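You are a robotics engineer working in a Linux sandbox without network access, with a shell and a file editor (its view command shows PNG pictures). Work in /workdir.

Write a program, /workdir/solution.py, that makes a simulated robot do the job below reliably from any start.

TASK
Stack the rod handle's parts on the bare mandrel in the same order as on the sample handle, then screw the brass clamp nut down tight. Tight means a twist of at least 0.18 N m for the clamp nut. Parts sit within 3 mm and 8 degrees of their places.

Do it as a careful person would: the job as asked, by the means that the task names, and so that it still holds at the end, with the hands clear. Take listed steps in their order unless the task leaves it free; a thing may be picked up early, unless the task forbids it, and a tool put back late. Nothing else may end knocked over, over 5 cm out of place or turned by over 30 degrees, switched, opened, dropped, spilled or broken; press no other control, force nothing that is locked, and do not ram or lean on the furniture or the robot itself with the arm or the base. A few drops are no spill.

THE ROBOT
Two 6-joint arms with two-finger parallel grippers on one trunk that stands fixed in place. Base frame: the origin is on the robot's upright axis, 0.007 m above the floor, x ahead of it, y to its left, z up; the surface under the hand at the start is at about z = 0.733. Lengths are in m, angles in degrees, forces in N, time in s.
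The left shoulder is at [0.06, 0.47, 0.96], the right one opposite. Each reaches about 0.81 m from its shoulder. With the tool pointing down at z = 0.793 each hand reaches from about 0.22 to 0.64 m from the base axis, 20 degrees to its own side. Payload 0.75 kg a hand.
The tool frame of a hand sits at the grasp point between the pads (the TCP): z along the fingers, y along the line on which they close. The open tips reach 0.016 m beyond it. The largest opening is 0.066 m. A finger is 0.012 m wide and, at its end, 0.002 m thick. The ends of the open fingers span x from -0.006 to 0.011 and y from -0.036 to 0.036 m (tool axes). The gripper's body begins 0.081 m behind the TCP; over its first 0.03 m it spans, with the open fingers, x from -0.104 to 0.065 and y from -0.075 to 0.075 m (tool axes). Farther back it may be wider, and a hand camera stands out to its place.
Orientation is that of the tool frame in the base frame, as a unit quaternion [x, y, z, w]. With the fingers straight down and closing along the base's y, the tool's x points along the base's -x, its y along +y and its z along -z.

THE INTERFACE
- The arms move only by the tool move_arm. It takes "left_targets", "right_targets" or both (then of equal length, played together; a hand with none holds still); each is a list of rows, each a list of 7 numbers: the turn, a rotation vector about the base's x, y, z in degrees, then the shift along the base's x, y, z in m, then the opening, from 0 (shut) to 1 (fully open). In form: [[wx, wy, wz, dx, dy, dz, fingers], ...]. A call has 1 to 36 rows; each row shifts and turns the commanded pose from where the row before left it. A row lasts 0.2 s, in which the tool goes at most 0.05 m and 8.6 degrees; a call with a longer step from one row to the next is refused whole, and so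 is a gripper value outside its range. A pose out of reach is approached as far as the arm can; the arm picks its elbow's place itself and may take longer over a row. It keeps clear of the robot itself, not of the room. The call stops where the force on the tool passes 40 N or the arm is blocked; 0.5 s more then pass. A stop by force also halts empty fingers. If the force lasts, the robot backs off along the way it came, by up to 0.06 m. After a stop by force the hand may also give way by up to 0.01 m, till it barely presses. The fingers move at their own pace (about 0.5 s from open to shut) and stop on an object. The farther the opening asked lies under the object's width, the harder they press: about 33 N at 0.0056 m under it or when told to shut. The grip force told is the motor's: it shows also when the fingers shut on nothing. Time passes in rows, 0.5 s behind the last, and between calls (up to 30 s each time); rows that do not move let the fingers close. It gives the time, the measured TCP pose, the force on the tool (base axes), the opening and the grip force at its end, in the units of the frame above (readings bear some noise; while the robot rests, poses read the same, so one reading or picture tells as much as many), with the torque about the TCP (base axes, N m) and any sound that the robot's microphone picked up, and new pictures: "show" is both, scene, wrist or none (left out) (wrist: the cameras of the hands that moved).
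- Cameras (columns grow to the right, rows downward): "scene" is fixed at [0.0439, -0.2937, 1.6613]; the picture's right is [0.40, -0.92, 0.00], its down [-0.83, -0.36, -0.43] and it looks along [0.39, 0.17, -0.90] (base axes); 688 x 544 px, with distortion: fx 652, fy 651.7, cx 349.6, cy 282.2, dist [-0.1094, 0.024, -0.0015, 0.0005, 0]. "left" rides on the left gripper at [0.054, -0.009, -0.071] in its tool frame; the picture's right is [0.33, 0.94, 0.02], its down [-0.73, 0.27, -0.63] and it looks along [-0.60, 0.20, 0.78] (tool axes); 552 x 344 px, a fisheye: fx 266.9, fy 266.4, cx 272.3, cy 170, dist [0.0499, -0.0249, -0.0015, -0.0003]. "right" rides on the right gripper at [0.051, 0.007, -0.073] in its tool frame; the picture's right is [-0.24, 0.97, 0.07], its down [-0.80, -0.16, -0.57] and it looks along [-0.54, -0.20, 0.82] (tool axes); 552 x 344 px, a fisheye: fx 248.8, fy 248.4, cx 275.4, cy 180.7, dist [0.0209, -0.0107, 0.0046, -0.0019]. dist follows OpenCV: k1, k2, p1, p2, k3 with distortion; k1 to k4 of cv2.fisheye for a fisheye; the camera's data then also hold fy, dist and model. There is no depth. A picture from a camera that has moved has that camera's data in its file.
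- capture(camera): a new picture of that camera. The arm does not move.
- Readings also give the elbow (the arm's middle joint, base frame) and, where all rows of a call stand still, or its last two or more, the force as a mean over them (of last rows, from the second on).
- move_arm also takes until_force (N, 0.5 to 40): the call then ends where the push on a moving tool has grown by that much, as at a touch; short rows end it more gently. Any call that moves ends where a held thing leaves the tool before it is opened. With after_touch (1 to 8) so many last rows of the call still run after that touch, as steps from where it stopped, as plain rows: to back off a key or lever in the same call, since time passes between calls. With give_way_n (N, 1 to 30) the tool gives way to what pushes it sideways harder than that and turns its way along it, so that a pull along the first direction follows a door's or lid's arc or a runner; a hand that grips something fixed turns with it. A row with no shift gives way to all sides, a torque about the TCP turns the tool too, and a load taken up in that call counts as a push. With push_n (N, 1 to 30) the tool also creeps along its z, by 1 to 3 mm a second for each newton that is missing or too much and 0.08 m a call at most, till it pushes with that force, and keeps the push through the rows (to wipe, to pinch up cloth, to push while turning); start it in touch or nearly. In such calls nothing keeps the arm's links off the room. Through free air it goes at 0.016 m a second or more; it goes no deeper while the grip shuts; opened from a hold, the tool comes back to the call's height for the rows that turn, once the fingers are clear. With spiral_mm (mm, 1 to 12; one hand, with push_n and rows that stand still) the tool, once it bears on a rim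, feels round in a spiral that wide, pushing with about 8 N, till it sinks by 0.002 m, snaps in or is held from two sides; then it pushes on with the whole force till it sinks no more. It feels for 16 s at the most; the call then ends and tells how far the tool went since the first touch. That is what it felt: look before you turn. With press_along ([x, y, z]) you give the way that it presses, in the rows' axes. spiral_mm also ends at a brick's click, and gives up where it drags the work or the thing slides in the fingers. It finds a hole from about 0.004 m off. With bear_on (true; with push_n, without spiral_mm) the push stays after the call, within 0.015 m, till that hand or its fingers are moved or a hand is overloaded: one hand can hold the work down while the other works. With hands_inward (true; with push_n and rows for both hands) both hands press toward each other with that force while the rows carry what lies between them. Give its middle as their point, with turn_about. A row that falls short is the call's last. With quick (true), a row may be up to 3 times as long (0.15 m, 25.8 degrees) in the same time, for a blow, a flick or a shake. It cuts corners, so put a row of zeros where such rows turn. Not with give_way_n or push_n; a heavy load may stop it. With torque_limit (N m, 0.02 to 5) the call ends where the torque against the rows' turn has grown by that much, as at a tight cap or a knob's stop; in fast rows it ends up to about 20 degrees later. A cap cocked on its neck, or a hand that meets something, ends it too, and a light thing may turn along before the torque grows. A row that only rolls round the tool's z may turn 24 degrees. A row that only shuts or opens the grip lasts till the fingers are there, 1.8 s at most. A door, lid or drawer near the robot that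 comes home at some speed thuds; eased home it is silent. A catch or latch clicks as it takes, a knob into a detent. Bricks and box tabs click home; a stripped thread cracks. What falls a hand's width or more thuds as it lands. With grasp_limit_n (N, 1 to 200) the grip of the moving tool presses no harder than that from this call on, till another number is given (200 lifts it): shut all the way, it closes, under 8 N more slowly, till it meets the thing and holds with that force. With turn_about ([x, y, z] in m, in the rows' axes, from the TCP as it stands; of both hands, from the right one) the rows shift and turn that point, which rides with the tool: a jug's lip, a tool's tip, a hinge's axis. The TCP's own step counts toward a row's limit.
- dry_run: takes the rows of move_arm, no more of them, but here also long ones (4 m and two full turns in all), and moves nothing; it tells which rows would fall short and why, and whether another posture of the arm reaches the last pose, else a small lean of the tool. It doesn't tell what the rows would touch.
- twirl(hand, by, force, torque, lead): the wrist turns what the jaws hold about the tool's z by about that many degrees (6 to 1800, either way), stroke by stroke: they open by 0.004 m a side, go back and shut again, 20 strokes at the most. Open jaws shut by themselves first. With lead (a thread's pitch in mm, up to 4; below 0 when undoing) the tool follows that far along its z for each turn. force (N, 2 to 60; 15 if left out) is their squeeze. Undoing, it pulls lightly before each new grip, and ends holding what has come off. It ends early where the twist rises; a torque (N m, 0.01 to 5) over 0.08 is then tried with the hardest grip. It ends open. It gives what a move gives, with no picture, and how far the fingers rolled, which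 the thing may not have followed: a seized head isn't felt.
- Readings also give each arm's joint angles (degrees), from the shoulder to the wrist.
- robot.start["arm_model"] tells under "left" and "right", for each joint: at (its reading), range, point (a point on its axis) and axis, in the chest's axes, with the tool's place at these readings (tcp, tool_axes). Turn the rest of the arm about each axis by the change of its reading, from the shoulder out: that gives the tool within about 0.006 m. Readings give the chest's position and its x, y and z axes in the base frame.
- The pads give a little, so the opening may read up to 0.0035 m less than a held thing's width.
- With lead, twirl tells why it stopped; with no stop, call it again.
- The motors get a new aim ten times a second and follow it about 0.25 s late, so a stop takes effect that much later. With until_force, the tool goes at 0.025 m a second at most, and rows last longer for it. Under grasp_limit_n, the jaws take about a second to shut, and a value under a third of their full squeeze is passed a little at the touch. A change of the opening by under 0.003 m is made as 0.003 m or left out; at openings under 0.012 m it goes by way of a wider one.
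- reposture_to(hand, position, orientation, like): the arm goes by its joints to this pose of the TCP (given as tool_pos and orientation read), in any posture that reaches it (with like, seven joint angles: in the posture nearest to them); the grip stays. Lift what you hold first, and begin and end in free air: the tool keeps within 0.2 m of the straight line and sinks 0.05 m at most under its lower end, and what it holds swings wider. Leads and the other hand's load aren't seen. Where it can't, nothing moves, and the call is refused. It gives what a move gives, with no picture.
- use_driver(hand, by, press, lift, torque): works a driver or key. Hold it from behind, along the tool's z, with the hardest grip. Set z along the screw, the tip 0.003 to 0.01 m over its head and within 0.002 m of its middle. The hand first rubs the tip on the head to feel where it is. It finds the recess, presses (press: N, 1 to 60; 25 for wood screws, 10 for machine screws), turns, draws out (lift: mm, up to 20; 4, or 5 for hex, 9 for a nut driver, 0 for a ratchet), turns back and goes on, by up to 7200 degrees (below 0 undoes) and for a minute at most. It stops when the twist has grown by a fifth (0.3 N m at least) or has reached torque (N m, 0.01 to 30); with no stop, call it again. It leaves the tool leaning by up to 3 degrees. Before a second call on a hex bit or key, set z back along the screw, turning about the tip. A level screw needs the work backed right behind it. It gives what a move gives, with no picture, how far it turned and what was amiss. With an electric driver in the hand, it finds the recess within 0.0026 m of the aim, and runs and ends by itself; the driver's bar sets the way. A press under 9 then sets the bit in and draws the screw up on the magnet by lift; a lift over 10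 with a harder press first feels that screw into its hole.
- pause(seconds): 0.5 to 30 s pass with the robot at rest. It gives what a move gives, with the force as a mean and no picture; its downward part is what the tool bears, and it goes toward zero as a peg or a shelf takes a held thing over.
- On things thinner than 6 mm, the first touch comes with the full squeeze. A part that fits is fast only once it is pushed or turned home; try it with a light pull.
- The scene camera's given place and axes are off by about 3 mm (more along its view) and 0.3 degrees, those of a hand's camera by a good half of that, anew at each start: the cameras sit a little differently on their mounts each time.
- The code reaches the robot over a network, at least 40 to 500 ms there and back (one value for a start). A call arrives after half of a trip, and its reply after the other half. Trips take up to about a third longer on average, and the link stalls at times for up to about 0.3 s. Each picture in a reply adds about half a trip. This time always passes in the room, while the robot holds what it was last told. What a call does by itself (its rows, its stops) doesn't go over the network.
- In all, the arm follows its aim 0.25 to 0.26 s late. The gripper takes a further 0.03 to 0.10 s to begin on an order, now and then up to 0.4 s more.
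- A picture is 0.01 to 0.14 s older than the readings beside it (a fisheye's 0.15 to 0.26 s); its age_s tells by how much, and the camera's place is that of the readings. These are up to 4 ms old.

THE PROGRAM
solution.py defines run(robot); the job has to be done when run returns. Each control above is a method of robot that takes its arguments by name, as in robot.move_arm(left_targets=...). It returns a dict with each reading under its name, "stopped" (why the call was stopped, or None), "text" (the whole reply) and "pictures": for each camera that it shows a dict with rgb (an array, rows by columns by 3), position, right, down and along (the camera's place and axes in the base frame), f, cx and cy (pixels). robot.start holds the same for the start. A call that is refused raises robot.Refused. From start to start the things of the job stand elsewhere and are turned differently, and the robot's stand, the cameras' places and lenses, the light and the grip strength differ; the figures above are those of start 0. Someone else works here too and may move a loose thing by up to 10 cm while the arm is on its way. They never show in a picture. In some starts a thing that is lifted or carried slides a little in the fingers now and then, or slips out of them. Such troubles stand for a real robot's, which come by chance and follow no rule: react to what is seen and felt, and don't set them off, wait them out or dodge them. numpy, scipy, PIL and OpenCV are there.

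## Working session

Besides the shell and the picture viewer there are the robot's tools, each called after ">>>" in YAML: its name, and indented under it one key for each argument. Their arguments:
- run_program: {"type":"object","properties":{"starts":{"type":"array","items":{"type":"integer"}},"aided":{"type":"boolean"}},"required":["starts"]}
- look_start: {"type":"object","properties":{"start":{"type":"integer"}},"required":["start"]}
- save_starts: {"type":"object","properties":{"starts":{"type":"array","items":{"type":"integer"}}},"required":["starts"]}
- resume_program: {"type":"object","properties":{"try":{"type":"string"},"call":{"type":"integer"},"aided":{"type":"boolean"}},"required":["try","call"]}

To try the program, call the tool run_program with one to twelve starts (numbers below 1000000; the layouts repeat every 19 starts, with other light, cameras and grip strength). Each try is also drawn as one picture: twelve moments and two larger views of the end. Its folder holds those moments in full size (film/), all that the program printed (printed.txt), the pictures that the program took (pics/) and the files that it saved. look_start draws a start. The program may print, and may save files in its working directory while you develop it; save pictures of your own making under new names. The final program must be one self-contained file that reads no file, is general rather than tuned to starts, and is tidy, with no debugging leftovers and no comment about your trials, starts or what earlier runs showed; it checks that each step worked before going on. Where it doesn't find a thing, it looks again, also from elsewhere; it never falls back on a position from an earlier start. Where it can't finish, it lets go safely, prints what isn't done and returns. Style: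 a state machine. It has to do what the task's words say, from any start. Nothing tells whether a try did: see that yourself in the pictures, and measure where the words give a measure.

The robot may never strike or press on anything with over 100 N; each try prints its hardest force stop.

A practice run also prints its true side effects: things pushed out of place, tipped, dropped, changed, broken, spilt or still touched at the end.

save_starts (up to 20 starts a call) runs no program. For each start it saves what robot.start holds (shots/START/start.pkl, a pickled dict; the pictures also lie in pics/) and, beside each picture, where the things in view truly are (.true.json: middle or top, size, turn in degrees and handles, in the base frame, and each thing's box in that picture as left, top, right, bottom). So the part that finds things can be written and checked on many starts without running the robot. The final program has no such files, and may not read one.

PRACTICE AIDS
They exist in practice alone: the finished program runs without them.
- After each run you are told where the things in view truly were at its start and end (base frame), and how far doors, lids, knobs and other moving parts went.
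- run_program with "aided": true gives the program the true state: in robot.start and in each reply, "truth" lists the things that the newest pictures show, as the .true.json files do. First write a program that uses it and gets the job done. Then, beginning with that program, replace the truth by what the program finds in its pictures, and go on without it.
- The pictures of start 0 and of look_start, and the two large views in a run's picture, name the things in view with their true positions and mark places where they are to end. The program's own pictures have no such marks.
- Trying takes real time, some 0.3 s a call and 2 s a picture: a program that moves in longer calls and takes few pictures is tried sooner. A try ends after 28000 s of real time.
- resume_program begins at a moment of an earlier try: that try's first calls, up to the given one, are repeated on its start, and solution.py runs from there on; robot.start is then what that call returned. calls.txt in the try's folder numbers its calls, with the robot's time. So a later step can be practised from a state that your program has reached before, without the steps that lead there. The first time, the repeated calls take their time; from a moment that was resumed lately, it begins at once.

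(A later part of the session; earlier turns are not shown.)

```bash
cd /workdir && cat src/20_vision.py src/30_room.py; cat dev.py data.py lib.py cam.py mont.py
```

```text
# ---------------------------------------------------------------- what things look like

# Colours relative to the table's, as (brightness, red/green, blue/green) in logs: mean, spread.
COLOURS = {
    "table": ((-0.05, 0.0, 0.0), (0.22, 0.025, 0.03)),
    "black": ((-1.1, -0.04, 0.11), (0.27, 0.05, 0.07)),
    "blue": ((-0.65, -0.62, 0.7), (0.45, 0.22, 0.2)),
    "red": ((-0.9, 1.1, 0.05), (0.45, 0.3, 0.28)),
    "cork": ((-0.03, 0.14, -0.22), (0.24, 0.055, 0.08)),
    "burl": ((-0.75, 0.18, -0.03), (0.22, 0.055, 0.07)),
    "brass": ((-0.55, 0.18, -0.7), (0.45, 0.09, 0.18)),
    "silver": ((-0.2, -0.03, 0.09), (0.35, 0.04, 0.045)),
    "slate": ((-0.33, -0.08, 0.17), (0.15, 0.035, 0.05)),
    "wood": ((-0.42, 0.17, -0.12), (0.2, 0.05, 0.06)),
    "yellow": ((0.1, 0.02, -0.58), (0.22, 0.09, 0.2)),
}
RIVALS = {"cork": ["brass", "burl"], "burl": ["black", "cork"], "brass": ["cork"], "yellow": ["cork"], "black": ["burl"]}

# Turned outlines from the foot up: (height mm, radius mm, colour from there to the next point).
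OUTLINES = {
    "butt ring": [(0, 14, "black"), (13, 14, "black")],
    "blue ring": [(0, 13, "blue"), (7.4, 13, "blue")],
    "red ring": [(0, 13, "red"), (7.4, 13, "red")],
    "burl ring": [(0, 13, "burl"), (11, 13, "burl")],
    "long cork": [(0, 13, "cork"), (44.5, 13, "cork")],
    "short cork": [(0, 13, "cork"), (24, 13, "cork")],
    "reel seat": [(0, 12, "silver"), (10, 10, "black"), (36, 10, "silver"), (46, 11.5, "black"), (55.5, 11.5, "black")],
    "winding check": [(0, 11, "silver"), (2, 11, "silver"), (9, 7, "silver")],
    "clamp nut": [(0, 13, "brass"), (14, 13, "brass")],
    "stand": [(0, 46.5, "slate"), (20, 46.5, "slate")],
    "bottle": [(200, 15.5, "yellow"), (213, 15.5, "yellow")],
}
STOCK = ["butt ring", "blue ring", "blue ring", "red ring", "burl ring", "burl ring",
         "long cork", "short cork", "reel seat", "winding check"]
LOOSE = sorted(set(STOCK)) + ["clamp nut"]
BORE = 0.0045
MANDREL = 0.224


def outline(kind, scale):
    """Heights and radii in metres."""
    return np.array([point[:2] for point in OUTLINES[kind]]).T * scale / 1000


def circle(count, start=0.0, end=2 * np.pi):
    angle = start + (np.arange(count) + 0.5) / count * (end - start)
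    return np.stack([np.cos(angle), np.sin(angle), 0 * angle], -1)


def grid(centre, reach, step):
    """Points of a level square grid."""
    x, y = (np.arange(-r, r + step / 2, step) for r in np.broadcast_to(reach, 2))
    return centre + at_height(np.stack(np.meshgrid(x, y, indexing="ij"), -1), 0.0)


class View:
    """A picture with its camera."""

    def __init__(self, picture):
        self.data = picture
        self.pos = np.array(picture["position"])
        self.axes = np.array([picture["right"], picture["down"], picture["along"]]).T
        self.rgb = np.asarray(picture["rgb"], np.float32)
        self.tones, self.maps = None, {}

    def project(self, points):
        x, y, z = np.moveaxis((points - self.pos) @ self.axes, -1, 0)
        k = self.data["dist"]
        if self.data["model"] == "fisheye":
            r = np.hypot(x, y) + 1e-12
            t = np.arctan2(r, z)
            gain = t * (1 + t**2 * np.polyval(k[::-1], np.minimum(t**2, 2.0))) / r
            a, b = x * gain, y * gain
        else:
            x, y = x / z, y / z
            r2 = x * x + y * y
            gain = 1 + r2 * (k[0] + r2 * (k[1] + r2 * k[4]))
            a = x * gain + 2 * k[2] * x * y + k[3] * (r2 + 2 * x * x)
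            b = y * gain + 2 * k[3] * x * y + k[2] * (r2 + 2 * y * y)
        return np.stack([self.data["f"] * a + self.data["cx"], self.data["fy"] * b + self.data["cy"]], -1)

    @staticmethod
    def pick(image, pixels):
        """The image's values at these pixels; zero outside it."""
        flat = pixels.reshape(-1, 2).astype(np.float32)
        rows = np.pad(flat, ((0, 1024 - len(flat) % 1024), (0, 0))).reshape(-1, 1024, 2)
        values = cv2.remap(image, rows, None, cv2.INTER_LINEAR)
        return values.reshape((-1,) + image.shape[2:])[:len(flat)].reshape(pixels.shape[:-1] + image.shape[2:])

    def balance(self, table_points):
        """Express all colours relative to the table's, which is the main bright one at these points."""
        r, g, b = np.moveaxis(np.log(cv2.GaussianBlur(self.rgb, (0, 0), 0.8) + 12), -1, 0)
        tones = np.stack([(r + g + b) / 3, r - g, b - g], -1)
        seen = self.pick(cv2.blur(tones, (3, 3)), self.project(table_points)).reshape(-1, 3)
        seen = seen[seen[:, 0] > np.percentile(seen[seen[:, 0] > 0, 0], 90) - 0.35]
        seen = seen[::len(seen) // 600 + 1]
        alike = np.linalg.norm(seen[:, None, 1:] - seen[:, 1:], axis=-1) < 0.03
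        tones = tones - np.median(seen[alike[alike.sum(1).argmax()]], 0)
        bare = ((np.hypot(tones[..., 1], tones[..., 2]) < 0.05) & (tones[..., 0] > -0.7)).astype(np.float32)
        level = cv2.blur(bare * tones[..., 0], (91, 91)) / (cv2.blur(bare, (91, 91)) + 0.02)
        tones[..., 0] -= level
        self.tones = tones

    def bare(self):
        """A mask of the pixels that show the table itself, lit or in shade."""
        light, red, blue = np.moveaxis(cv2.blur(self.tones, (3, 3)), -1, 0)
        mask = (np.hypot(red, blue) < 0.04 + 0.07 * np.maximum(-light, 0)) & (light > -0.7)
        return cv2.medianBlur(mask.astype(np.uint8), 5)

    def density(self, colour):
        mean, spread = np.float32(COLOURS[colour])
        return np.exp(-0.5 * (((self.tones - mean) / spread) ** 2).sum(-1))

    def share(self, colour, points):
        """How well the picture has this colour at these points, from 0 to 1."""
        if colour not in self.maps:
            own = self.density(colour)
            rival = sum(self.density(other) for other in RIVALS.get(colour, ()))
            rival = rival + (colour != "table") * 3 * self.density("table")
            self.maps[colour] = own / (own + rival + np.float32(0.02))
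        return self.pick(self.maps[colour], self.project(points))

    def around(self, feet, shape):
        """`shape` placed on each foot, turned so that its x points to the camera."""
        x = unit(at_height(self.pos - feet, 0.0) + 1e-9)[..., None, :]
        return feet[..., None, :] + shape[:, :1] * x + shape[:, 1:2] * np.cross(UP, x) + shape[:, 2:] * UP

    def likeness(self, kind, feet, scale):
        """How well an upright thing of this kind standing at each of `feet` explains the picture."""
        z, r = outline(kind, scale)
        colours = [point[2] for point in OUTLINES[kind]]
        distance = np.linalg.norm(self.pos - feet, axis=-1)
        steep, slant = (self.pos[2] - feet[:, 2]) / distance, apart(self.pos, feet) / distance
        blur = max(0.0025, 2.2 * distance.mean() / self.data["f"])

        def mean(colour, shape):
            return self.share(colour, self.around(feet, shape)).mean(-1)

        face = np.concatenate([circle(10) * (BORE + (r[-1] - BORE) * k) for k in (0.4, 0.7)]) + z[-1] * UP
        area = steep * np.pi * r[-1] ** 2
        inside = area * mean(colours[-1], face)
        deep = np.array([blur / max(steep.mean(), 0.5), blur, 0])
        before, behind = circle(6, -1.5, 1.5), circle(6, 1.64, 4.64)
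        spill = [mean(colours[0], before * (r[0] + deep) + z[0] * UP),
                 mean(colours[-1], behind * (r.max() + deep) + z[-1] * UP)]
        for i in range(len(z) - 1):
            at = (np.arange(4) + 0.5) / 4
            zs, rs = z[i] + at * (z[i + 1] - z[i]), r[i] + at * (r[i + 1] - r[i])
            band = (r[i] + r[i + 1]) * (slant * (z[i + 1] - z[i]) + np.pi * steep * max(r[i] - r[i + 1] - 0.002, 0))
            inside = inside + band * mean(colours[i], np.concatenate([circle(4, -1.1, 1.1) * b + a * UP for a, b in zip(zs, rs)]))
            area = area + band
        score = inside / area * (1 - np.mean(spill, 0)) * (1 - 0.3 * np.max(spill, 0))
        if z[0] == 0:
            ground = np.concatenate([before * (r[0] + 2 * deep), behind * (r.max() + 2 * deep) + z[-1] * UP])
            score = score * np.clip(0.3 + 1.1 * mean("table", ground), 0, 1)
        if kind in LOOSE:
            light = np.ascontiguousarray(self.tones[..., 0])
            hole = self.pick(light, self.project(self.around(feet, circle(4) * BORE * 0.4 + z[-1] * UP))).mean(-1)
            top = self.pick(light, self.project(self.around(feet, face))).mean(-1)
            if colours[-1] in ("cork", "silver"):
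                score = score * np.clip(0.35 + 2 * (top - hole), 0.2, 1)
            elif colours[-1] == "black":
                score = score * np.clip(0.85 + 2 * (top - hole), 0.4, 1)
        return score

    def search(self, kind, feet, scale, least=0.3):
        """Places among `feet` where this kind of thing seems to stand, best first, with their scores."""
        feet = feet.reshape(-1, 3)
        z, r = outline(kind, scale)
        feet = feet[self.share(OUTLINES[kind][-1][2], feet[:, None] + circle(3) * 0.72 * r[-1] + z[-1] * UP).mean(-1) > 0.25]
        if not len(feet):
            return []
        score, found = self.likeness(kind, feet, scale), []
        while score.max() > least and len(found) < 6:
            best = score.argmax()
            near = apart(feet, feet[best]) < 1.5 * r.max()
            weight = np.maximum(score - 0.93 * score[best], 0) * near
            found.append((float(score[best]), weight @ feet / weight.sum()))
            score = score * ~near
        return found


# ---------------------------------------------------------------- free space

REACH = 0.596  # of the wrist from the shoulder, with the elbow still bent a little
SHELF_FRONT, SHELF_TOP = 0.187, 0.835  # the robot's own shelf, which overhangs the table
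BENCH, BENCH_REACH = np.array([0.39, 0.0, 0.0]), (0.3, 0.5)
CELL, LAYER = 0.004, 0.015


def hand_balls(opening):
    """Spheres (x, y, z, radius) in the tool frame that cover the hand; the first six are its fingertips."""
    half = opening * 500
    finger = [(0, 1, 10, 6), (1, 3, -2, 8), (2, 7, -18, 12), (2, 14, -38, 18), (0, 20, -62, 24)]
    balls = [(x, side * (half + y), z, r) for x, y, z, r in finger for side in (-1, 1)]
    balls += [(x, y, -92, 20) for x in (-12, 12) for y in (-58, -30, 30, 58)]
    balls += [(0, 0, -105, 34), (0, 0, -140, 36), (0, 0, -190, 42), (52, 0, -84, 17), (-93, 0, -118, 33), (-50, 0, -125, 26)]
    return np.array(balls) / 1000


def within_reach(side, pos, axes):
    """The tool axes, leaned outwards as far as it takes to reach `pos`."""
    for _ in range(90):
        if np.linalg.norm(pos - HAND * axes[:, 2] - SHOULDER[side]) <= REACH:
            break
        axes = turn(unit(np.cross(axes[:, 2], pos - SHOULDER[side])) * np.radians(1)) @ axes
    return axes


def comfortable(side, pos, axes):
    q = np.degrees(inverse(side, pos, axes))
    near = np.linalg.norm(pos - HAND * axes[..., 2] - SHOULDER[side], axis=-1) < REACH - 0.014
    return near & (q[..., 1] < 66) & (abs(q[..., 3]) < 75) & (q[..., 4] > 20) & (q[..., 4] < 122) & (abs(q[..., 5]) < 160)


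def bearing(side, pos):
    return np.degrees(np.arctan2(*(pos - SHOULDER[side])[1::-1]))


class Room:
    """What stands in the hand's way: known upright cylinders, and whatever else hides the table."""

    def __init__(self, view, table, posts):
        self.table = table
        self.posts = np.array(posts)  # x, y, radius, top
        self.cells = grid(BENCH + table * UP, BENCH_REACH, CELL)
        bare = view.bare()
        self.elbow_room = distance_transform_edt(view.pick(bare, view.project(self.cells)) > 0, CELL)
        for x, y, radius, top in self.posts:
            rims = np.concatenate([circle(16) * (radius + 0.007) + [x, y, z] for z in (table, top)])
            cv2.fillConvexPoly(bare, cv2.convexHull(view.project(rims).round().astype(np.int32)), 1)
        columns = self.cells[:, :, None] + np.arange(7)[:, None] * LAYER * UP
        solid = np.logical_and.accumulate(view.pick(bare, view.project(columns)) == 0, axis=2)
        self.clutter = distance_transform_edt(~np.pad(solid, ((0, 0), (0, 0), (0, 6))), (CELL, CELL, LAYER))

    def safety(self, side, pos, axes, opening, target):
        """For tool poses: the gap to the known things other than `target`, and the gap to the clutter."""
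        balls = hand_balls(opening)
        centres = pos[..., None, :] + balls[:, :3] @ np.swapaxes(axes, -1, -2)
        q = inverse(side, pos, axes)
        forearm = (rot(2, q[..., 0]) @ rot(1, q[..., 1] + q[..., 2] - np.pi / 2))[..., None, :, 0]
        wrist = (pos - HAND * axes[..., 2])[..., None, :]
        centres = np.concatenate([centres, wrist - forearm * np.arange(0.04, 0.25, 0.04)[:, None]], -2)
        radii = np.concatenate([balls[:, 3], np.full(6, 0.036)])
        posts = self.posts[(apart(self.posts, target) > 0.018) | (self.posts[:, 3] > self.table + 0.1)]
        beside = np.concatenate([apart(centres[..., None, :], posts) - posts[:, 2], centres[..., :1] - SHELF_FRONT], -1)
        over = centres[..., 2:] - np.append(posts[:, 3], SHELF_TOP)
        gap = np.hypot(np.maximum(beside, 0), np.maximum(over, 0)) + np.minimum(np.maximum(beside, over), 0)
        gap = gap.min(-1) - radii
        gap[..., :6] *= 2  # the fingertips are guided more closely than the rest
        index = np.round((centres - self.cells[0, 0]) / (CELL, CELL, LAYER)).astype(int)
        index = np.clip(index, 0, np.array(self.clutter.shape) - 1)
        return gap.min(-1), (self.clutter[tuple(np.moveaxis(index, -1, 0))] - radii).min(-1)

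    def grasp(self, side, foot, opening, tilts):
        """The best way for this hand to put its fingertips round `foot`: (merit, gap, heading, tilt)."""
        ways = [(bearing(side, foot) + swing, tilt) for swing in range(-150, 151, 10) for tilt in tilts]
        axes = np.array([attitude(*way) for way in ways])
        pos = foot - FINGERTIP * axes[..., 2]
        gap, loose = self.safety(side, pos, axes, opening, foot)
        swing, tilt = (np.array(ways) - [bearing(side, foot), 0]).T
        merit = np.minimum(gap, 0.03) + 0.4 * (np.clip(loose, -0.02, 0.03) - 0.03) - 2e-5 * abs(swing) - 1.5e-4 * abs(tilt - tilts[0])
        merit[~comfortable(side, pos, axes)] = -1
        best = merit.argmax()
        return merit[best], gap[best], *ways[best]
import pickle, time
np.set_printoptions(precision=2,suppress=True,linewidth=200)
class Rec:
    def __init__(s,robot):
        s.r=robot; s.start=robot.start; s.Refused=robot.Refused; s.log=[('start',{},robot.start)]; s.last=robot.start
    def __getattr__(s,name):
        def f(**k):
            o=getattr(s.r,name)(**k); s.log.append((name,k,o)); s.last=o; return o
        return f
    def save(s): pickle.dump(s.log,open('log.pkl','wb'))
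def thing(o,name,k=0):
    t=o['truth']; t=t['things'] if isinstance(t,dict) else t
    return [x for x in t if x['name']==name][k]
def st(o,n='butt ring'):
    t=thing(o,n); m=thing(o,'mandrel stand')
    return f"   part {t['centre']} yaw {t['yaw']} tilt {t['tilt']} {t['foot_top_z']} stand {m['centre']} {m['yaw']} {m['tilt']}"
def extra(o): return [l for l in o['text'].split('\n') if not l.startswith(('left','right_','right joints','chest','time_s'))]
import pickle,json,numpy as np
from cam import *
NAMES=['butt ring','trim ring','long cork grip','burl ring','rod reel seat','short cork grip','winding check','clamp nut']
def load(n,camera='scene'):
    s=pickle.load(open(f'shots/{n}/start.pkl','rb')); t=json.load(open(f'shots/{n}/pics/000_{camera}.true.json'))['things']
    return s,s['pictures'][camera],t
def layout(n):
    out={}
    for m in (n%19,n%19+19):
        for c in ('scene','left','right'):
            for t in json.load(open(f'shots/{m}/pics/000_{c}.true.json'))['things']:
                if 'size' in t: out.setdefault((t['name'],round(t['centre'][0],2),round(t['centre'][1],2)),t)
    res=[]
    for t in out.values():
        if not any(r['name']==t['name'] and np.hypot(*np.subtract(r['centre'],t['centre'])[:2])<0.012 for r in res): res.append(t)
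    return res
def shift(p,T):
    d=[]
    for t in T:
        if t['name'] in NAMES and 'box' in t:
            b=t['box']; d.append(np.array([(b[0]+b[2])/2,(b[1]+b[3])/2])-proj(p,t['centre']))
    return np.median(d,0) if d else np.zeros(2)
import glob
exec(open('head.py').read()+''.join(open(f).read() for f in sorted(glob.glob('src/*.py'))))
np.set_printoptions(precision=3,suppress=True,linewidth=200)
import numpy as np, cv2
def proj(p,X):
    X=np.asarray(X,float); d=X-np.asarray(p['position'])
    x=d@np.asarray(p['right']); y=d@np.asarray(p['down']); z=d@np.asarray(p['along'])
    k=np.asarray(p['dist'])
    if p['model']=='fisheye':
        r=np.hypot(x,y)+1e-12; t=np.arctan2(r,z); t2=t*t
        td=t*(1+t2*(k[0]+t2*(k[1]+t2*(k[2]+t2*k[3]))))
        a=x/r*td; b=y/r*td
    else:
        x=x/z;y=y/z;r2=x*x+y*y; g=1+r2*(k[0]+r2*(k[1]+r2*k[4]))
        a=x*g+2*k[2]*x*y+k[3]*(r2+2*x*x); b=y*g+k[2]*(r2+2*y*y)+2*k[3]*x*y
    return np.stack([p['f']*a+p['cx'],p['fy']*b+p['cy']],-1)
def side(p,c,z0,z1,w,res=0.0005):
    c=np.asarray(c[:2]); v=c-np.asarray(p['position'])[:2]; v/=np.linalg.norm(v); u=np.array([v[1],-v[0]])
    a=np.arange(-w,w,res); z=np.arange(z1,z0,-res)
    X=np.zeros((len(z),len(a),3)); X[...,:2]=c+a[None,:,None]*u; X[...,2]=z[:,None]
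    m=proj(p,X).astype(np.float32)
    return cv2.remap(p['rgb'],m[...,0],m[...,1],cv2.INTER_CUBIC)
def ray(p,uv):
    uv=np.asarray(uv,float); a=(uv[...,0]-p['cx'])/p['f']; b=(uv[...,1]-p['cy'])/p['fy']; k=np.asarray(p['dist'])
    if p['model']=='fisheye':
        td=np.hypot(a,b)+1e-12; t=td.copy()
        for _ in range(8):
            t2=t*t; t=td/(1+t2*(k[0]+t2*(k[1]+t2*(k[2]+t2*k[3]))))
        x=a/td*np.sin(t);y=b/td*np.sin(t);z=np.cos(t)
    else:
        x,y=a.copy(),b.copy()
        for _ in range(10):
            r2=x*x+y*y; g=1+r2*(k[0]+r2*(k[1]+r2*k[4]))
            x,y=(a-2*k[2]*x*y-k[3]*(r2+2*x*x))/g,(b-k[2]*(r2+2*y*y)-2*k[3]*x*y)/g
        z=np.ones_like(x)
    d=x[...,None]*np.asarray(p['right'])+y[...,None]*np.asarray(p['down'])+z[...,None]*np.asarray(p['along'])
    return d/np.linalg.norm(d,axis=-1,keepdims=True)
def crop(p,u,v,r,z=6,gain=1):
    M=np.array([[1/z,0,u-r],[0,1/z,v-r]])
    im=cv2.warpAffine(p['rgb'],M,(2*r*z,2*r*z),flags=cv2.INTER_CUBIC|cv2.WARP_INVERSE_MAP)
    if gain!=1: im=(255*(im/255.)**(1/gain)).astype(np.uint8)
    return np.ascontiguousarray(im[...,::-1])
import cv2, numpy as np, sys
def mont(files,cols,out,scale=1.0,labels=None):
    ims=[cv2.imread(f) if isinstance(f,str) else f for f in files]
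    ims=[cv2.resize(i,None,fx=scale,fy=scale,interpolation=cv2.INTER_CUBIC if scale>1 else cv2.INTER_AREA) for i in ims]
    h=max(i.shape[0] for i in ims); w=max(i.shape[1] for i in ims)
    rows=(len(ims)+cols-1)//cols
    M=np.zeros((rows*h,cols*w,3),np.uint8)
    for k,i in enumerate(ims):
        i=i.copy()
        if labels: cv2.putText(i,str(labels[k]),(3,14),0,0.5,(0,255,0),1)
        M[k//cols*h:k//cols*h+i.shape[0],k%cols*w:k%cols*w+i.shape[1]]=i
    cv2.imwrite(out,M)
```

View /workdir/start0/pics/000_scene.png

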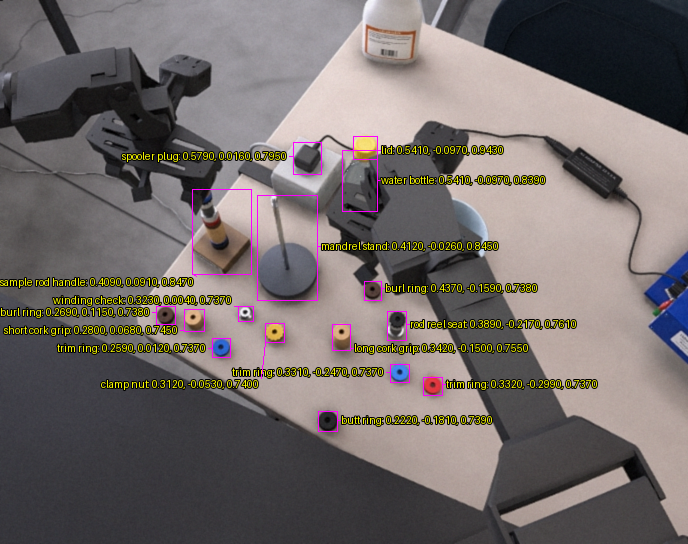

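```bash
cd /workdir && cat t.py t2.py; cat solution.py | tail -90; ls -la runs/*; cat shots/0/pics/000_scene.true.json | head -c 3000
```

```text
from data import *; from lib import *; import time; from mont import mont
ims=[]
for n in range(19):
    s,p,T=load(n); v=View(p); z0=T[0]['foot_top_z'][0]; T=layout(n)
    v.balance(grid(np.array([0.37,-0.05,0.74]),(0.15,0.25),0.01))
    if n in (0,2,3,7,9,11,14,16,18):
        im=p['rgb'][...,::-1].copy(); b=v.bare()>0; im[b]=im[b]*[0.6,1,0.6]
        for z in (0.835,): 
            for u in v.project(np.array([[SHELF_FRONT,y,z] for y in np.arange(-0.4,0.4,0.02)])): cv2.circle(im,tuple(u.astype(int)),1,(0,0,255),-1)
        ims.append(im)
    v.bare=lambda: np.ones(p['rgb'].shape[:2],np.uint8)
    posts=[]
    for t in T:
        x,y=t['centre'][:2]; h=t['size'][2]+z0
        if t['name']=='mandrel stand': posts+=[(x,y,0.049,z0+0.021),(x,y,0.015,h)]; M=np.array([x,y,h])
        elif t['name']=='sample rod handle': posts+=[(x,y,0.045,z0+0.02),(x,y,0.015,h)]
        elif t['name'] in NAMES+['water bottle']: posts+=[(x,y,t['size'][0]/2,h)]
    room=Room(v,z0,posts); room.clutter[:]=1
    side=min(SHOULDER,key=lambda h:apart(SHOULDER[h],M))
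    tilt=next(t for t in range(0,40) if np.linalg.norm(M+0.04*UP-(HAND+FINGERTIP)*attitude(bearing(side,M),t)[:,2]-SHOULDER[side])<REACH-0.008)
    o=[]
    for t in T:
        if t['name'] not in NAMES: continue
        f=at_height(t['centre'],z0); g=room.grasp(side,f,t['size'][0]+0.016,[tilt])
        if g[0]>0.012: o.append(f'{g[1]*1000:.0f}')
        else:
            b=max((room.grasp(h,f,t['size'][0]+0.016,[0,10,20,30,40,-10,-20])+(h,) for h in SHOULDER))
            o.append(f"[{t['name'][:5]} {f[0]:.2f} {f[1]:.2f}: {g[1]*1000 if g[0]>-1 else -99:.0f}>{b[1]*1000:.0f}{b[4][0]}{b[3]}]")
    print(n,side[0],tilt,' '.join(o))
mont(ims,3,'v/a.png',0.68)
from data import *; from lib import *
xs=np.arange(0.14,0.21,0.002); zs=np.arange(0.74,0.87,0.003); S=np.zeros((len(xs),len(zs)))
for n in range(39):
    s,p,T=load(n); v=View(p); d=shift(p,T); g=np.log(cv2.GaussianBlur(v.rgb.mean(-1),(0,0),1.2)+12)
    m=np.hypot(cv2.Sobel(g,cv2.CV_32F,1,0),cv2.Sobel(g,cv2.CV_32F,0,1))
    X=np.stack(np.meshgrid(xs,np.arange(-0.35,0.3,0.01),zs,indexing='ij'),-1)
    e=np.median(v.pick(m,v.project(X)+d),1); S+=np.sqrt(e)
    if p['position'][0]<0.2: print(n,[(round(z,3),round(xs[e[:,i].argmax()],3)) for i,z in enumerate(zs) if i in(20,27,33)])
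for i,z in enumerate(zs): print(round(z,3),round(xs[S[:,i].argmax()],3),round(S[:,i].max(),1),end=' | ')

    def stay(self, rows=1, **options):
        return self.play([(self.aim, self.aim_axes)] * rows, **options)

    def grip(self, opening, **options):
        self.opening = float(opening)
        return self.stay(**options)
import pickle, time
np.set_printoptions(precision=2,suppress=True,linewidth=200)
class Rec:
    def __init__(s,robot):
        s.r=robot; s.start=robot.start; s.Refused=robot.Refused; s.log=[('start',{},robot.start)]; s.last=robot.start
    def __getattr__(s,name):
        def f(**k):
            o=getattr(s.r,name)(**k); s.log.append((name,k,o)); s.last=o; return o
        return f
    def save(s): pickle.dump(s.log,open('log.pkl','wb'))
def thing(o,name,k=0):
    t=o['truth']; t=t['things'] if isinstance(t,dict) else t
    return [x for x in t if x['name']==name][k]
def st(o,n='butt ring'):
    t=thing(o,n); m=thing(o,'mandrel stand')
    return f"   part {t['centre']} yaw {t['yaw']} tilt {t['tilt']} {t['foot_top_z']} stand {m['centre']} {m['yaw']} {m['tilt']}"
def extra(o): return [l for l in o['text'].split('\n') if not l.startswith(('left','right_','right joints','chest','time_s'))]
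import numpy as np, cv2
def proj(p,X):
    X=np.asarray(X,float); d=X-np.asarray(p['position'])
    x=d@np.asarray(p['right']); y=d@np.asarray(p['down']); z=d@np.asarray(p['along'])
    k=np.asarray(p['dist'])
    if p['model']=='fisheye':
        r=np.hypot(x,y)+1e-12; t=np.arctan2(r,z); t2=t*t
        td=t*(1+t2*(k[0]+t2*(k[1]+t2*(k[2]+t2*k[3]))))
        a=x/r*td; b=y/r*td
    else:
        x=x/z;y=y/z;r2=x*x+y*y; g=1+r2*(k[0]+r2*(k[1]+r2*k[4]))
        a=x*g+2*k[2]*x*y+k[3]*(r2+2*x*x); b=y*g+k[2]*(r2+2*y*y)+2*k[3]*x*y
    return np.stack([p['f']*a+p['cx'],p['fy']*b+p['cy']],-1)
def side(p,c,z0,z1,w,res=0.0005):
    c=np.asarray(c[:2]); v=c-np.asarray(p['position'])[:2]; v/=np.linalg.norm(v); u=np.array([v[1],-v[0]])
    a=np.arange(-w,w,res); z=np.arange(z1,z0,-res)
    X=np.zeros((len(z),len(a),3)); X[...,:2]=c+a[None,:,None]*u; X[...,2]=z[:,None]
    m=proj(p,X).astype(np.float32)
    return cv2.remap(p['rgb'],m[...,0],m[...,1],cv2.INTER_CUBIC)
def ray(p,uv):
    uv=np.asarray(uv,float); a=(uv[...,0]-p['cx'])/p['f']; b=(uv[...,1]-p['cy'])/p['fy']; k=np.asarray(p['dist'])
    if p['model']=='fisheye':
        td=np.hypot(a,b)+1e-12; t=td.copy()
        for _ in range(8):
            t2=t*t; t=td/(1+t2*(k[0]+t2*(k[1]+t2*(k[2]+t2*k[3]))))
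        x=a/td*np.sin(t);y=b/td*np.sin(t);z=np.cos(t)
    else:
        x,y=a.copy(),b.copy()
        for _ in range(10):
            r2=x*x+y*y; g=1+r2*(k[0]+r2*(k[1]+r2*k[4]))
            x,y=(a-2*k[2]*x*y-k[3]*(r2+2*x*x))/g,(b-k[2]*(r2+2*y*y)-2*k[3]*x*y)/g
        z=np.ones_like(x)
    d=x[...,None]*np.asarray(p['right'])+y[...,None]*np.asarray(p['down'])+z[...,None]*np.asarray(p['along'])
    return d/np.linalg.norm(d,axis=-1,keepdims=True)
def crop(p,u,v,r,z=6,gain=1):
    M=np.array([[1/z,0,u-r],[0,1/z,v-r]])
    im=cv2.warpAffine(p['rgb'],M,(2*r*z,2*r*z),flags=cv2.INTER_CUBIC|cv2.WARP_INVERSE_MAP)
    if gain!=1: im=(255*(im/255.)**(1/gain)).astype(np.uint8)
    return np.ascontiguousarray(im[...,::-1])
def nut_xy(a,p,z):
    R=a.axes; P=a.pos
    hsv=cv2.cvtColor(p['rgb'],cv2.COLOR_RGB2HSV)
    m=((hsv[...,1]>150)&(hsv[...,0]>8)&(hsv[...,0]<30)&(hsv[...,2]>60)).astype(np.uint8)
    u=proj(p,P); yy,xx=np.mgrid[:m.shape[0],:m.shape[1]]; m[np.hypot(xx-u[0],yy-u[1])>70]=0
    n,l,s,c=cv2.connectedComponentsWithStats(m); k=1+np.argmax(s[1:,4]); m=(l==k).astype(np.uint8)
    hull=cv2.convexHull(cv2.findNonZero(m)); M=cv2.moments(hull); uv=np.array([M['m10'],M['m01']])/M['m00']
    d=R.T@ray(p,uv); o=R.T@(np.array(p['position'])-P)
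    X=o+d*(z-o[2])/d[2]; print('nut in tool',X*1000,uv,M['m00'],'at',P*1000); return X
def run(robot):
    r=Rec(robot); N='clamp nut'; h='left'; a=Arm(r,h); a.opening=0; a.aim_axes=attitude(-49.8,0)
    def go(p,**k):
        s=a.go(p,**k); print('err',(a.pos-p)*1000,s)
    try:
        go(a.pos-0.004*UP); z=a.pos[2]+0.001
        a.grip(0.04); a.stay(look=True)
        for k in range(6):
            c=nut_xy(a,a.reply['pictures'][h],0.008+a.pos[2]-z); c[2]=0
            if np.linalg.norm(c)<0.0005 and abs(a.pos[2]-z)<0.001: break
            go(at_height(a.pos+a.axes@c,z),look=True)
        R0=a.aim_axes
        for t in (90,0,-90,0):
            a.play(a.trace([(a.aim,R0@rot(2,np.radians(t)),1)]),look=True); nut_xy(a,a.reply['pictures'][h],0.008+a.pos[2]-z)
        for k in range(7):
            o=r.twirl(hand=h,by=720,force=15,torque=0.25,lead=1.25); a.read(o); print(extra(o),o['time_s'],o['left_joint angles'],o['left_grip_width'])
            o=r.capture(camera='left'); print(st(o,N)); nut_xy(a,o['pictures'][h],0.008)
    finally: r.save()
runs/002_start11:
total 12
drwxr-xr-x  3 agent agent 4096 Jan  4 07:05 .
drwxr-xr-x 13 agent agent 4096 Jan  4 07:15 ..
drwxr-xr-x  2 agent agent 4096 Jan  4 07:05 pics

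runs/004_start0:
total 8144
drwxr-xr-x  2 agent agent    4096 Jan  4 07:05 .
drwxr-xr-x 13 agent agent    4096 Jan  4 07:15 ..
-rw-r--r--  1 agent agent     440 Jan  1  1970 calls.txt
-rw-r--r--  1 agent agent  843574 Jan  1  1970 film.png
-rw-r--r--  1 agent agent 7468314 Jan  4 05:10 log.pkl
-rw-r--r--  1 agent agent    5722 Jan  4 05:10 printed.txt
-rw-r--r--  1 agent agent    2577 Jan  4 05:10 solution.py

runs/005_start15:
total 18916
drwxr-xr-x  2 agent agent     4096 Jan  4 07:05 .
drwxr-xr-x 13 agent agent     4096 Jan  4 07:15 ..
-rw-r--r--  1 agent agent      422 Jan  1  1970 calls.txt
-rw-r--r--  1 agent agent  1065438 Jan  1  1970 film.png
-rw-r--r--  1 agent agent 18270757 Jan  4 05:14 log.pkl
-rw-r--r--  1 agent agent     8680 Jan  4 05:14 printed.txt
-rw-r--r--  1 agent agent     3225 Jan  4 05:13 solution.py

runs/006_start15:
total 21876
drwxr-xr-x  2 agent agent     4096 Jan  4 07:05 .
drwxr-xr-x 13 agent agent     4096 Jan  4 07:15 ..
-rw-r--r--  1 agent agent      913 Jan  1  1970 calls.txt
-rw-r--r--  1 agent agent  1106840 Jan  1  1970 film.png
-rw-r--r--  1 agent agent 21259229 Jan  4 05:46 log.pkl
-rw-r--r--  1 agent agent    10656 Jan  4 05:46 printed.txt
-rw-r--r--  1 agent agent     2957 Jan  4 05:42 solution.py

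runs/007_start8:
total 17928
drwxr-xr-x  2 agent agent     4096 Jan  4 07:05 .
drwxr-xr-x 13 agent agent     4096 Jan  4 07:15 ..
-rw-r--r--  1 agent agent      455 Jan  1  1970 calls.txt
-rw-r--r--  1 agent agent  1185576 Jan  1  1970 film.png
-rw-r--r--  1 agent agent 17142037 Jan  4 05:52 log.pkl
-rw-r--r--  1 agent agent     4230 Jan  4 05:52 printed.txt
-rw-r--r--  1 agent agent     3834 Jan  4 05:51 solution.py

runs/008_start8:
total 6232
drwxr-xr-x  2 agent agent    4096 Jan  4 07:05 .
drwxr-xr-x 13 agent agent    4096 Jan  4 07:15 ..
-rw-r--r--  1 agent agent     666 Jan  1  1970 calls.txt
-rw-r--r--  1 agent agent 1176457 Jan  1  1970 film.png
-rw-r--r--  1 agent agent 5179722 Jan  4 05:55 log.pkl
-rw-r--r--  1 agent agent    2345 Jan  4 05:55 printed.txt
-rw-r--r--  1 agent agent    2825 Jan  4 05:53 solution.py

runs/009_start8:
total 1236
drwxr-xr-x  2 agent agent    4096 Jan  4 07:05 .
drwxr-xr-x 13 agent agent    4096 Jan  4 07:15 ..
-rw-r--r--  1 agent agent    2193 Jan  1  1970 calls.txt
-rw-r--r--  1 agent agent 1207988 Jan  1  1970 film.png
-rw-r--r--  1 agent agent   33475 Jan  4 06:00 id.pkl
-rw-r--r--  1 agent agent       0 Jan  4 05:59 printed.txt
-rw-r--r--  1 agent agent    4772 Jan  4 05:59 solution.py

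runs/010_start8:
total 9660
drwxr-xr-x  4 agent agent    4096 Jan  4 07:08 .
drwxr-xr-x 13 agent agent    4096 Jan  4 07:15 ..
-rw-r--r--  1 agent agent     827 Jan  1  1970 calls.txt
drwxr-xr-x  2 agent agent    4096 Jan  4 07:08 film
-rw-r--r--  1 agent agent 1204455 Jan  1  1970 film.png
-rw-r--r--  1 agent agent 8643666 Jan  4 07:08 log.pkl
drwxr-xr-x  2 agent agent    4096 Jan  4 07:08 pics
-rw-r--r--  1 agent agent    4750 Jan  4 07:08 printed.txt
-rw-r--r--  1 agent agent    5721 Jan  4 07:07 solution.py

runs/011_start8:
total 1284
drwxr-xr-x  4 agent agent    4096 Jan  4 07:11 .
drwxr-xr-x 13 agent agent    4096 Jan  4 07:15 ..
-rw-r--r--  1 agent agent    3069 Jan  1  1970 calls.txt
drwxr-xr-x  2 agent agent    4096 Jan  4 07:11 film
-rw-r--r--  1 agent agent 1188158 Jan  1  1970 film.png
-rw-r--r--  1 agent agent   88721 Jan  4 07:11 id.pkl
drwxr-xr-x  2 agent agent    4096 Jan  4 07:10 pics
-rw-r--r--  1 agent agent     149 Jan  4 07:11 printed.txt
-rw-r--r--  1 agent agent    4765 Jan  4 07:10 solution.py

runs/012_start8:
total 1168
drwxr-xr-x  4 agent agent    4096 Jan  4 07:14 .
drwxr-xr-x 13 agent agent    4096 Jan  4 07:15 ..
-rw-r--r--  1 agent agent    2488 Jan  1  1970 calls.txt
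drwxr-xr-x  2 agent agent    4096 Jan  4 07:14 film
-rw-r--r--  1 agent agent 1083297 Jan  1  1970 film.png
-rw-r--r--  1 agent agent   80505 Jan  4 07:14 id.pkl
drwxr-xr-x  2 agent agent    4096 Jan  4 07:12 pics
-rw-r--r--  1 agent agent       0 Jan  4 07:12 printed.txt
-rw-r--r--  1 agent agent    4639 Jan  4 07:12 solution.py

runs/013_start8:
total 8940
drwxr-xr-x  4 agent agent    4096 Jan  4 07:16 .
drwxr-xr-x 13 agent agent    4096 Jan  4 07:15 ..
-rw-r--r--  1 agent agent     756 Jan  1  1970 calls.txt
drwxr-xr-x  2 agent agent    4096 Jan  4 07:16 film
-rw-r--r--  1 agent agent 1053599 Jan  1  1970 film.png
-rw-r--r--  1 agent agent 8060637 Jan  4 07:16 log.pkl
drwxr-xr-x  2 agent agent    4096 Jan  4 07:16 pics
-rw-r--r--  1 agent agent    2641 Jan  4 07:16 printed.txt
-rw-r--r--  1 agent agent   10964 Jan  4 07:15 solution.py
{"time_s": 0.0, "things": [{"name": "mandrel stand", "centre": [0.412, -0.026, 0.845], "size": [0.093, 0.093, 0.225], "yaw": -83.0, "tilt": 0, "foot_top_z": [0.733, 0.958], "box": [257, 195, 317, 300]}, {"name": "butt ring", "centre": [0.222, -0.181, 0.739], "size": [0.028, 0.028, 0.013], "yaw": -4.0, "tilt": 0, "foot_top_z": [0.733, 0.746], "box": [318, 411, 337, 431]}, {"name": "trim ring", "centre": [0.259, 0.012, 0.737], "size": [0.026, 0.026, 0.007], "yaw": 38.0, "tilt": 0, "foot_top_z": [0.733, 0.74], "box": [212, 338, 230, 357]}, {"name": "long cork grip", "centre": [0.342, -0.15, 0.755], "size": [0.026, 0.026, 0.045], "yaw": -107.0, "tilt": 0, "foot_top_z": [0.733, 0.777], "box": [332, 324, 350, 350]}, {"name": "burl ring", "centre": [0.437, -0.159, 0.738], "size": [0.026, 0.026, 0.011], "yaw": 164.0, "tilt": 0, "foot_top_z": [0.733, 0.744], "box": [364, 281, 381, 300]}, {"name": "trim ring", "centre": [0.332, -0.299, 0.737], "size":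 [0.026, 0.026, 0.007], "yaw": 5.0, "tilt": 0, "foot_top_z": [0.733, 0.74], "box": [423, 377, 442, 395]}, {"name": "rod reel seat", "centre": [0.389, -0.217, 0.761], "size": [0.024, 0.024, 0.056], "yaw": 69.0, "tilt": 0, "foot_top_z": [0.733, 0.789], "box": [387, 311, 406, 340]}, {"name": "trim ring", "centre": [0.331, -0.247, 0.737], "size": [0.026, 0.026, 0.007], "yaw": -32.0, "tilt": 0, "foot_top_z": [0.733, 0.74], "box": [390, 364, 409, 382]}, {"name": "short cork grip", "centre": [0.28, 0.068, 0.745], "size": [0.026, 0.026, 0.024], "yaw": 4.0, "tilt": 0, "foot_top_z": [0.733, 0.757], "box": [184, 309, 204, 331]}, {"name": "burl ring", "centre": [0.269, 0.115, 0.738], "size": [0.026, 0.026, 0.011], "yaw": 107.0, "tilt": 0, "foot_top_z": [0.733, 0.744], "box": [156, 306, 175, 324]}, {"name": "winding check", "centre": [0.323, 0.004, 0.737], "size": [0.022, 0.022, 0.009], "yaw": -147.0, "tilt": 0, "foot_top_z": [0.733, 0.742], "box": [238, 306, 253, 321]}, {"name": "clamp nut", "centre": [0.312, -0.053, 0.74], "size": [0.027, 0.027, 0.014], "yaw": -22.0, "tilt": 0, "foot_top_z": [0.733, 0.747], "box": [265, 323, 284, 342]}, {"name": "sample rod handle", "centre": [0.409, 0.091, 0.847], "size": [0.067, 0.067, 0.228], "yaw": -101.0, "tilt": 0, "foot_top_z": [0.733, 0.961], "box": [192, 189, 251, 274]}, {"name": "lid", "centre": [0.541, -0.097, 0.943], "size": [0.032, 0.032, 0.013], "yaw": -94.0, "tilt": 0, "foot_top_z": [0.936, 0.949], "box": [353, 136, 377, 159]}, {"name": "water bottle", "centre": [0.541, -0.097, 0.839], "size": [0.064, 0.064, 0.213], "yaw": -94.0, "tilt": 0, "foot_top_z": [0.733, 0.946], "box": [342, 150, 377, 211]}, {"name": "spooler plug", "centre": [0.579, 0.016, 0.795], "size": [0.034, 0.036, 0.045], "yaw": -96.0, "tilt": 0, "foot_top_z": [0.772,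 0.817], "box": [293, 142, 321, 174]}]}
```

```bash
cd /workdir && cat runs/013_start8/calls.txt runs/013_start8/printed.txt; cat runs/007_start8/calls.txt | tail -8; cat explib.py
```

```text
1 1.9 s move_arm
2 5.1 s move_arm
3 7.7 s move_arm
4 9.6 s move_arm
5 10.1 s capture
6 11.7 s move_arm
7 14.4 s move_arm
8 15.7 s move_arm
9 17.4 s move_arm
10 20.4 s move_arm
11 22.7 s move_arm
12 26.3 s move_arm
13 28.4 s move_arm
14 30.0 s move_arm
15 30.5 s capture
16 32.0 s move_arm
17 32.5 s capture
18 33.9 s move_arm
19 34.5 s capture
20 35.9 s move_arm
21 36.4 s capture
22 37.9 s move_arm
23 38.4 s capture
24 40.9 s move_arm
25 42.1 s move_arm
26 43.4 s move_arm
27 44.6 s move_arm
28 46.1 s move_arm
29 47.6 s move_arm
30 49.0 s move_arm
31 50.5 s move_arm
32 51.9 s move_arm
33 53.4 s move_arm
34 57.0 s move_arm
35 60.7 s move_arm
36 64.3 s move_arm
37 68.0 s move_arm
38 133.7 s twirl
39 134.0 s capture
40 161.1 s twirl
41 161.5 s capture
err [-0.1  0.4  1.7] None
nut in tool [-12.5   -0.42   6.1 ] [251.75 169.49] 4329.5 at [387.5  79.4 973.4]
err [-1.25 -0.59  3.5 ] None
nut in tool [-1.25  1.37 11.5 ] [267.35 139.36] 4217.0 at [394.   69.  978.8]
err [-1.16 -0.93 -0.2 ] None
nut in tool [0.13 1.81 7.8 ] [268.69 141.65] 4541.5 at [394.7  68.  975.1]
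err [ 0.4   0.43 -0.2 ] None
nut in tool [-0.16 -0.49  7.8 ] [264.45 140.04] 4627.5 at [396.4  69.7 975.1]
err [ 0.27  0.44 -0.2 ] None
nut in tool [-0.21 -1.05  7.8 ] [262.89 139.64] 4650.5 at [396.4  69.7 975.1]
err [ 0.67  0.64 -0.  ] None
nut in tool [-0.06 -0.86  8.  ] [263.38 139.17] 4605.5 at [396.4  69.5 975.3]
err [-0.28 -1.1   0.5 ] None
nut in tool [ 0.79 -5.8   8.9 ] [250.05 132.26] 4717.5 at [394.   65.5 976.2]
nut in tool [ 3.12  1.3  -3.6 ] [271.49 153.78] 6133.5 at [395.9  66.5 963.7]
nut in tool [-3.53  3.99  4.  ] [270.95 158.02] 4288.5 at [394.9  66.8 971.3]
nut in tool [ 2.75  4.33 -3.2 ] [279.28 156.09] 5751.0 at [393.7  64.8 964.1]
['fingers rolled: 151.0', 'strokes: 3', 'stopped: the grip shut on nothing'] 133.7 [50.3, 35.8, 0.0, 61.2, -0.7, 83.5, -174.0] 0.0105
   part [0.396, 0.074, 0.964] yaw 43.0 tilt 0 [0.957, 0.971] stand [0.396, 0.075, 0.851] 86.0 0
nut in tool [-32.23  15.6    8.  ] [271.67 211.36] 785.0 at [394.1  71.3 932.2]
['fingers rolled: 160.0', 'strokes: 2', 'stopped: the grip shut on nothing'] 161.1 [50.3, 35.7, 0.0, 62.6, -0.7, 81.8, 26.7] 0.007
   part [0.397, 0.074, 0.964] yaw -107.0 tilt 1 [0.957, 0.971] stand [0.397, 0.076, 0.851] 82.0 1
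Traceback (most recent call last):
  File "solution.py", line 239, in run
    o=r.capture(camera='left'); print(st(o,N)); nut_xy(a,o['pictures'][h],0.008)
                                                ~~~~~~^^^^^^^^^^^^^^^^^^^^^^^^^^
  File "solution.py", line 219, in nut_xy
    n,l,s,c=cv2.connectedComponentsWithStats(m); k=1+np.argmax(s[1:,4]); m=(l==k).astype(np.uint8)
                                                     ~~~~~~~~~^^^^^^^^^
ValueError: attempt to get argmax of an empty sequence
18 33.9 s move_arm
19 34.5 s capture
20 35.9 s move_arm
21 36.4 s capture
22 37.9 s move_arm
23 38.4 s capture
24 40.9 s move_arm
25 41.4 s capture
import numpy as np, pickle, time
from scipy.spatial.transform import Rotation as Rot
np.set_printoptions(precision=4,suppress=True,linewidth=200)
DOWN=Rot.from_quat([0,1,0,0])
class X:
    def __init__(s,robot):
        s.r=robot; s.last=robot.start; s.log=[('start',{},robot.start)]; s.grip={'left':1.0,'right':1.0}
    def call(s,name,**k):
        o=getattr(s.r,name)(**k); s.log.append((name,k,o))
        if 'left_tool_pos' in o: s.last=o
        return o
    def pos(s,h): return np.array(s.last[h+'_tool_pos'])
    def rot(s,h): return Rot.from_quat(s.last[h+'_orientation'])
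    def rel(s,h,d,w=(0,0,0),g=None,n=None,step=0.03,hold=0,**k):
        if g is not None: s.grip[h]=g
        d=np.array(d,float); w=np.array(w,float)
        n=n or int(max(1,np.ceil(np.linalg.norm(d)/step),np.ceil(np.linalg.norm(w)/7)))
        rows=[[*(w/n),*(d/n),s.grip[h]]]*n+[[0,0,0,0,0,0,s.grip[h]]]*hold
        p0=s.pos(h)
        o=s.call('move_arm',**{h+'_targets':[[float(v) for v in r] for r in rows]},**k)
        print(len(s.log)-1,h,'asked',d*1000,'went',(s.pos(h)-p0)*1000,'at',s.pos(h),'tilt',np.round((s.rot(h)*DOWN.inv()).as_rotvec(degrees=True),1),'F',o[h+'_force'],'M',o[h+'_moment'],'w',o[h+'_grip_width'],o[h+'_finger_force'],'t',o['time_s'],o['stopped'])
        return o
    def go(s,h,p,R=None,**k):
        w=(0,0,0) if R is None else (R*s.rot(h).inv()).as_rotvec(degrees=True)
        return s.rel(h,np.array(p)-s.pos(h),w,**k)
    def save(s): pickle.dump(s.log,open('log.pkl','wb'))
def thing(o,name,k=0):
    t=o['truth']; t=t['things'] if isinstance(t,dict) else t
    return [x for x in t if x['name']==name][k]
def yaw(a): return Rot.from_euler('z',a,degrees=True)*DOWN
def st(o,n='butt ring'):
    t=thing(o,n); m=thing(o,'mandrel stand')
    return f"   part {t['centre']} yaw {t['yaw']} tilt {t['tilt']} {t['foot_top_z']} stand {m['centre']} {m['yaw']} {m['tilt']} {m['foot_top_z']}"
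def extra(o): return [l for l in o['text'].split('\n') if not l.startswith(('left','right_','right joints','chest','time_s'))]
def tool(a,t): return Rot.from_euler('z',a,degrees=True)*Rot.from_euler('y',-t,degrees=True)*DOWN
```

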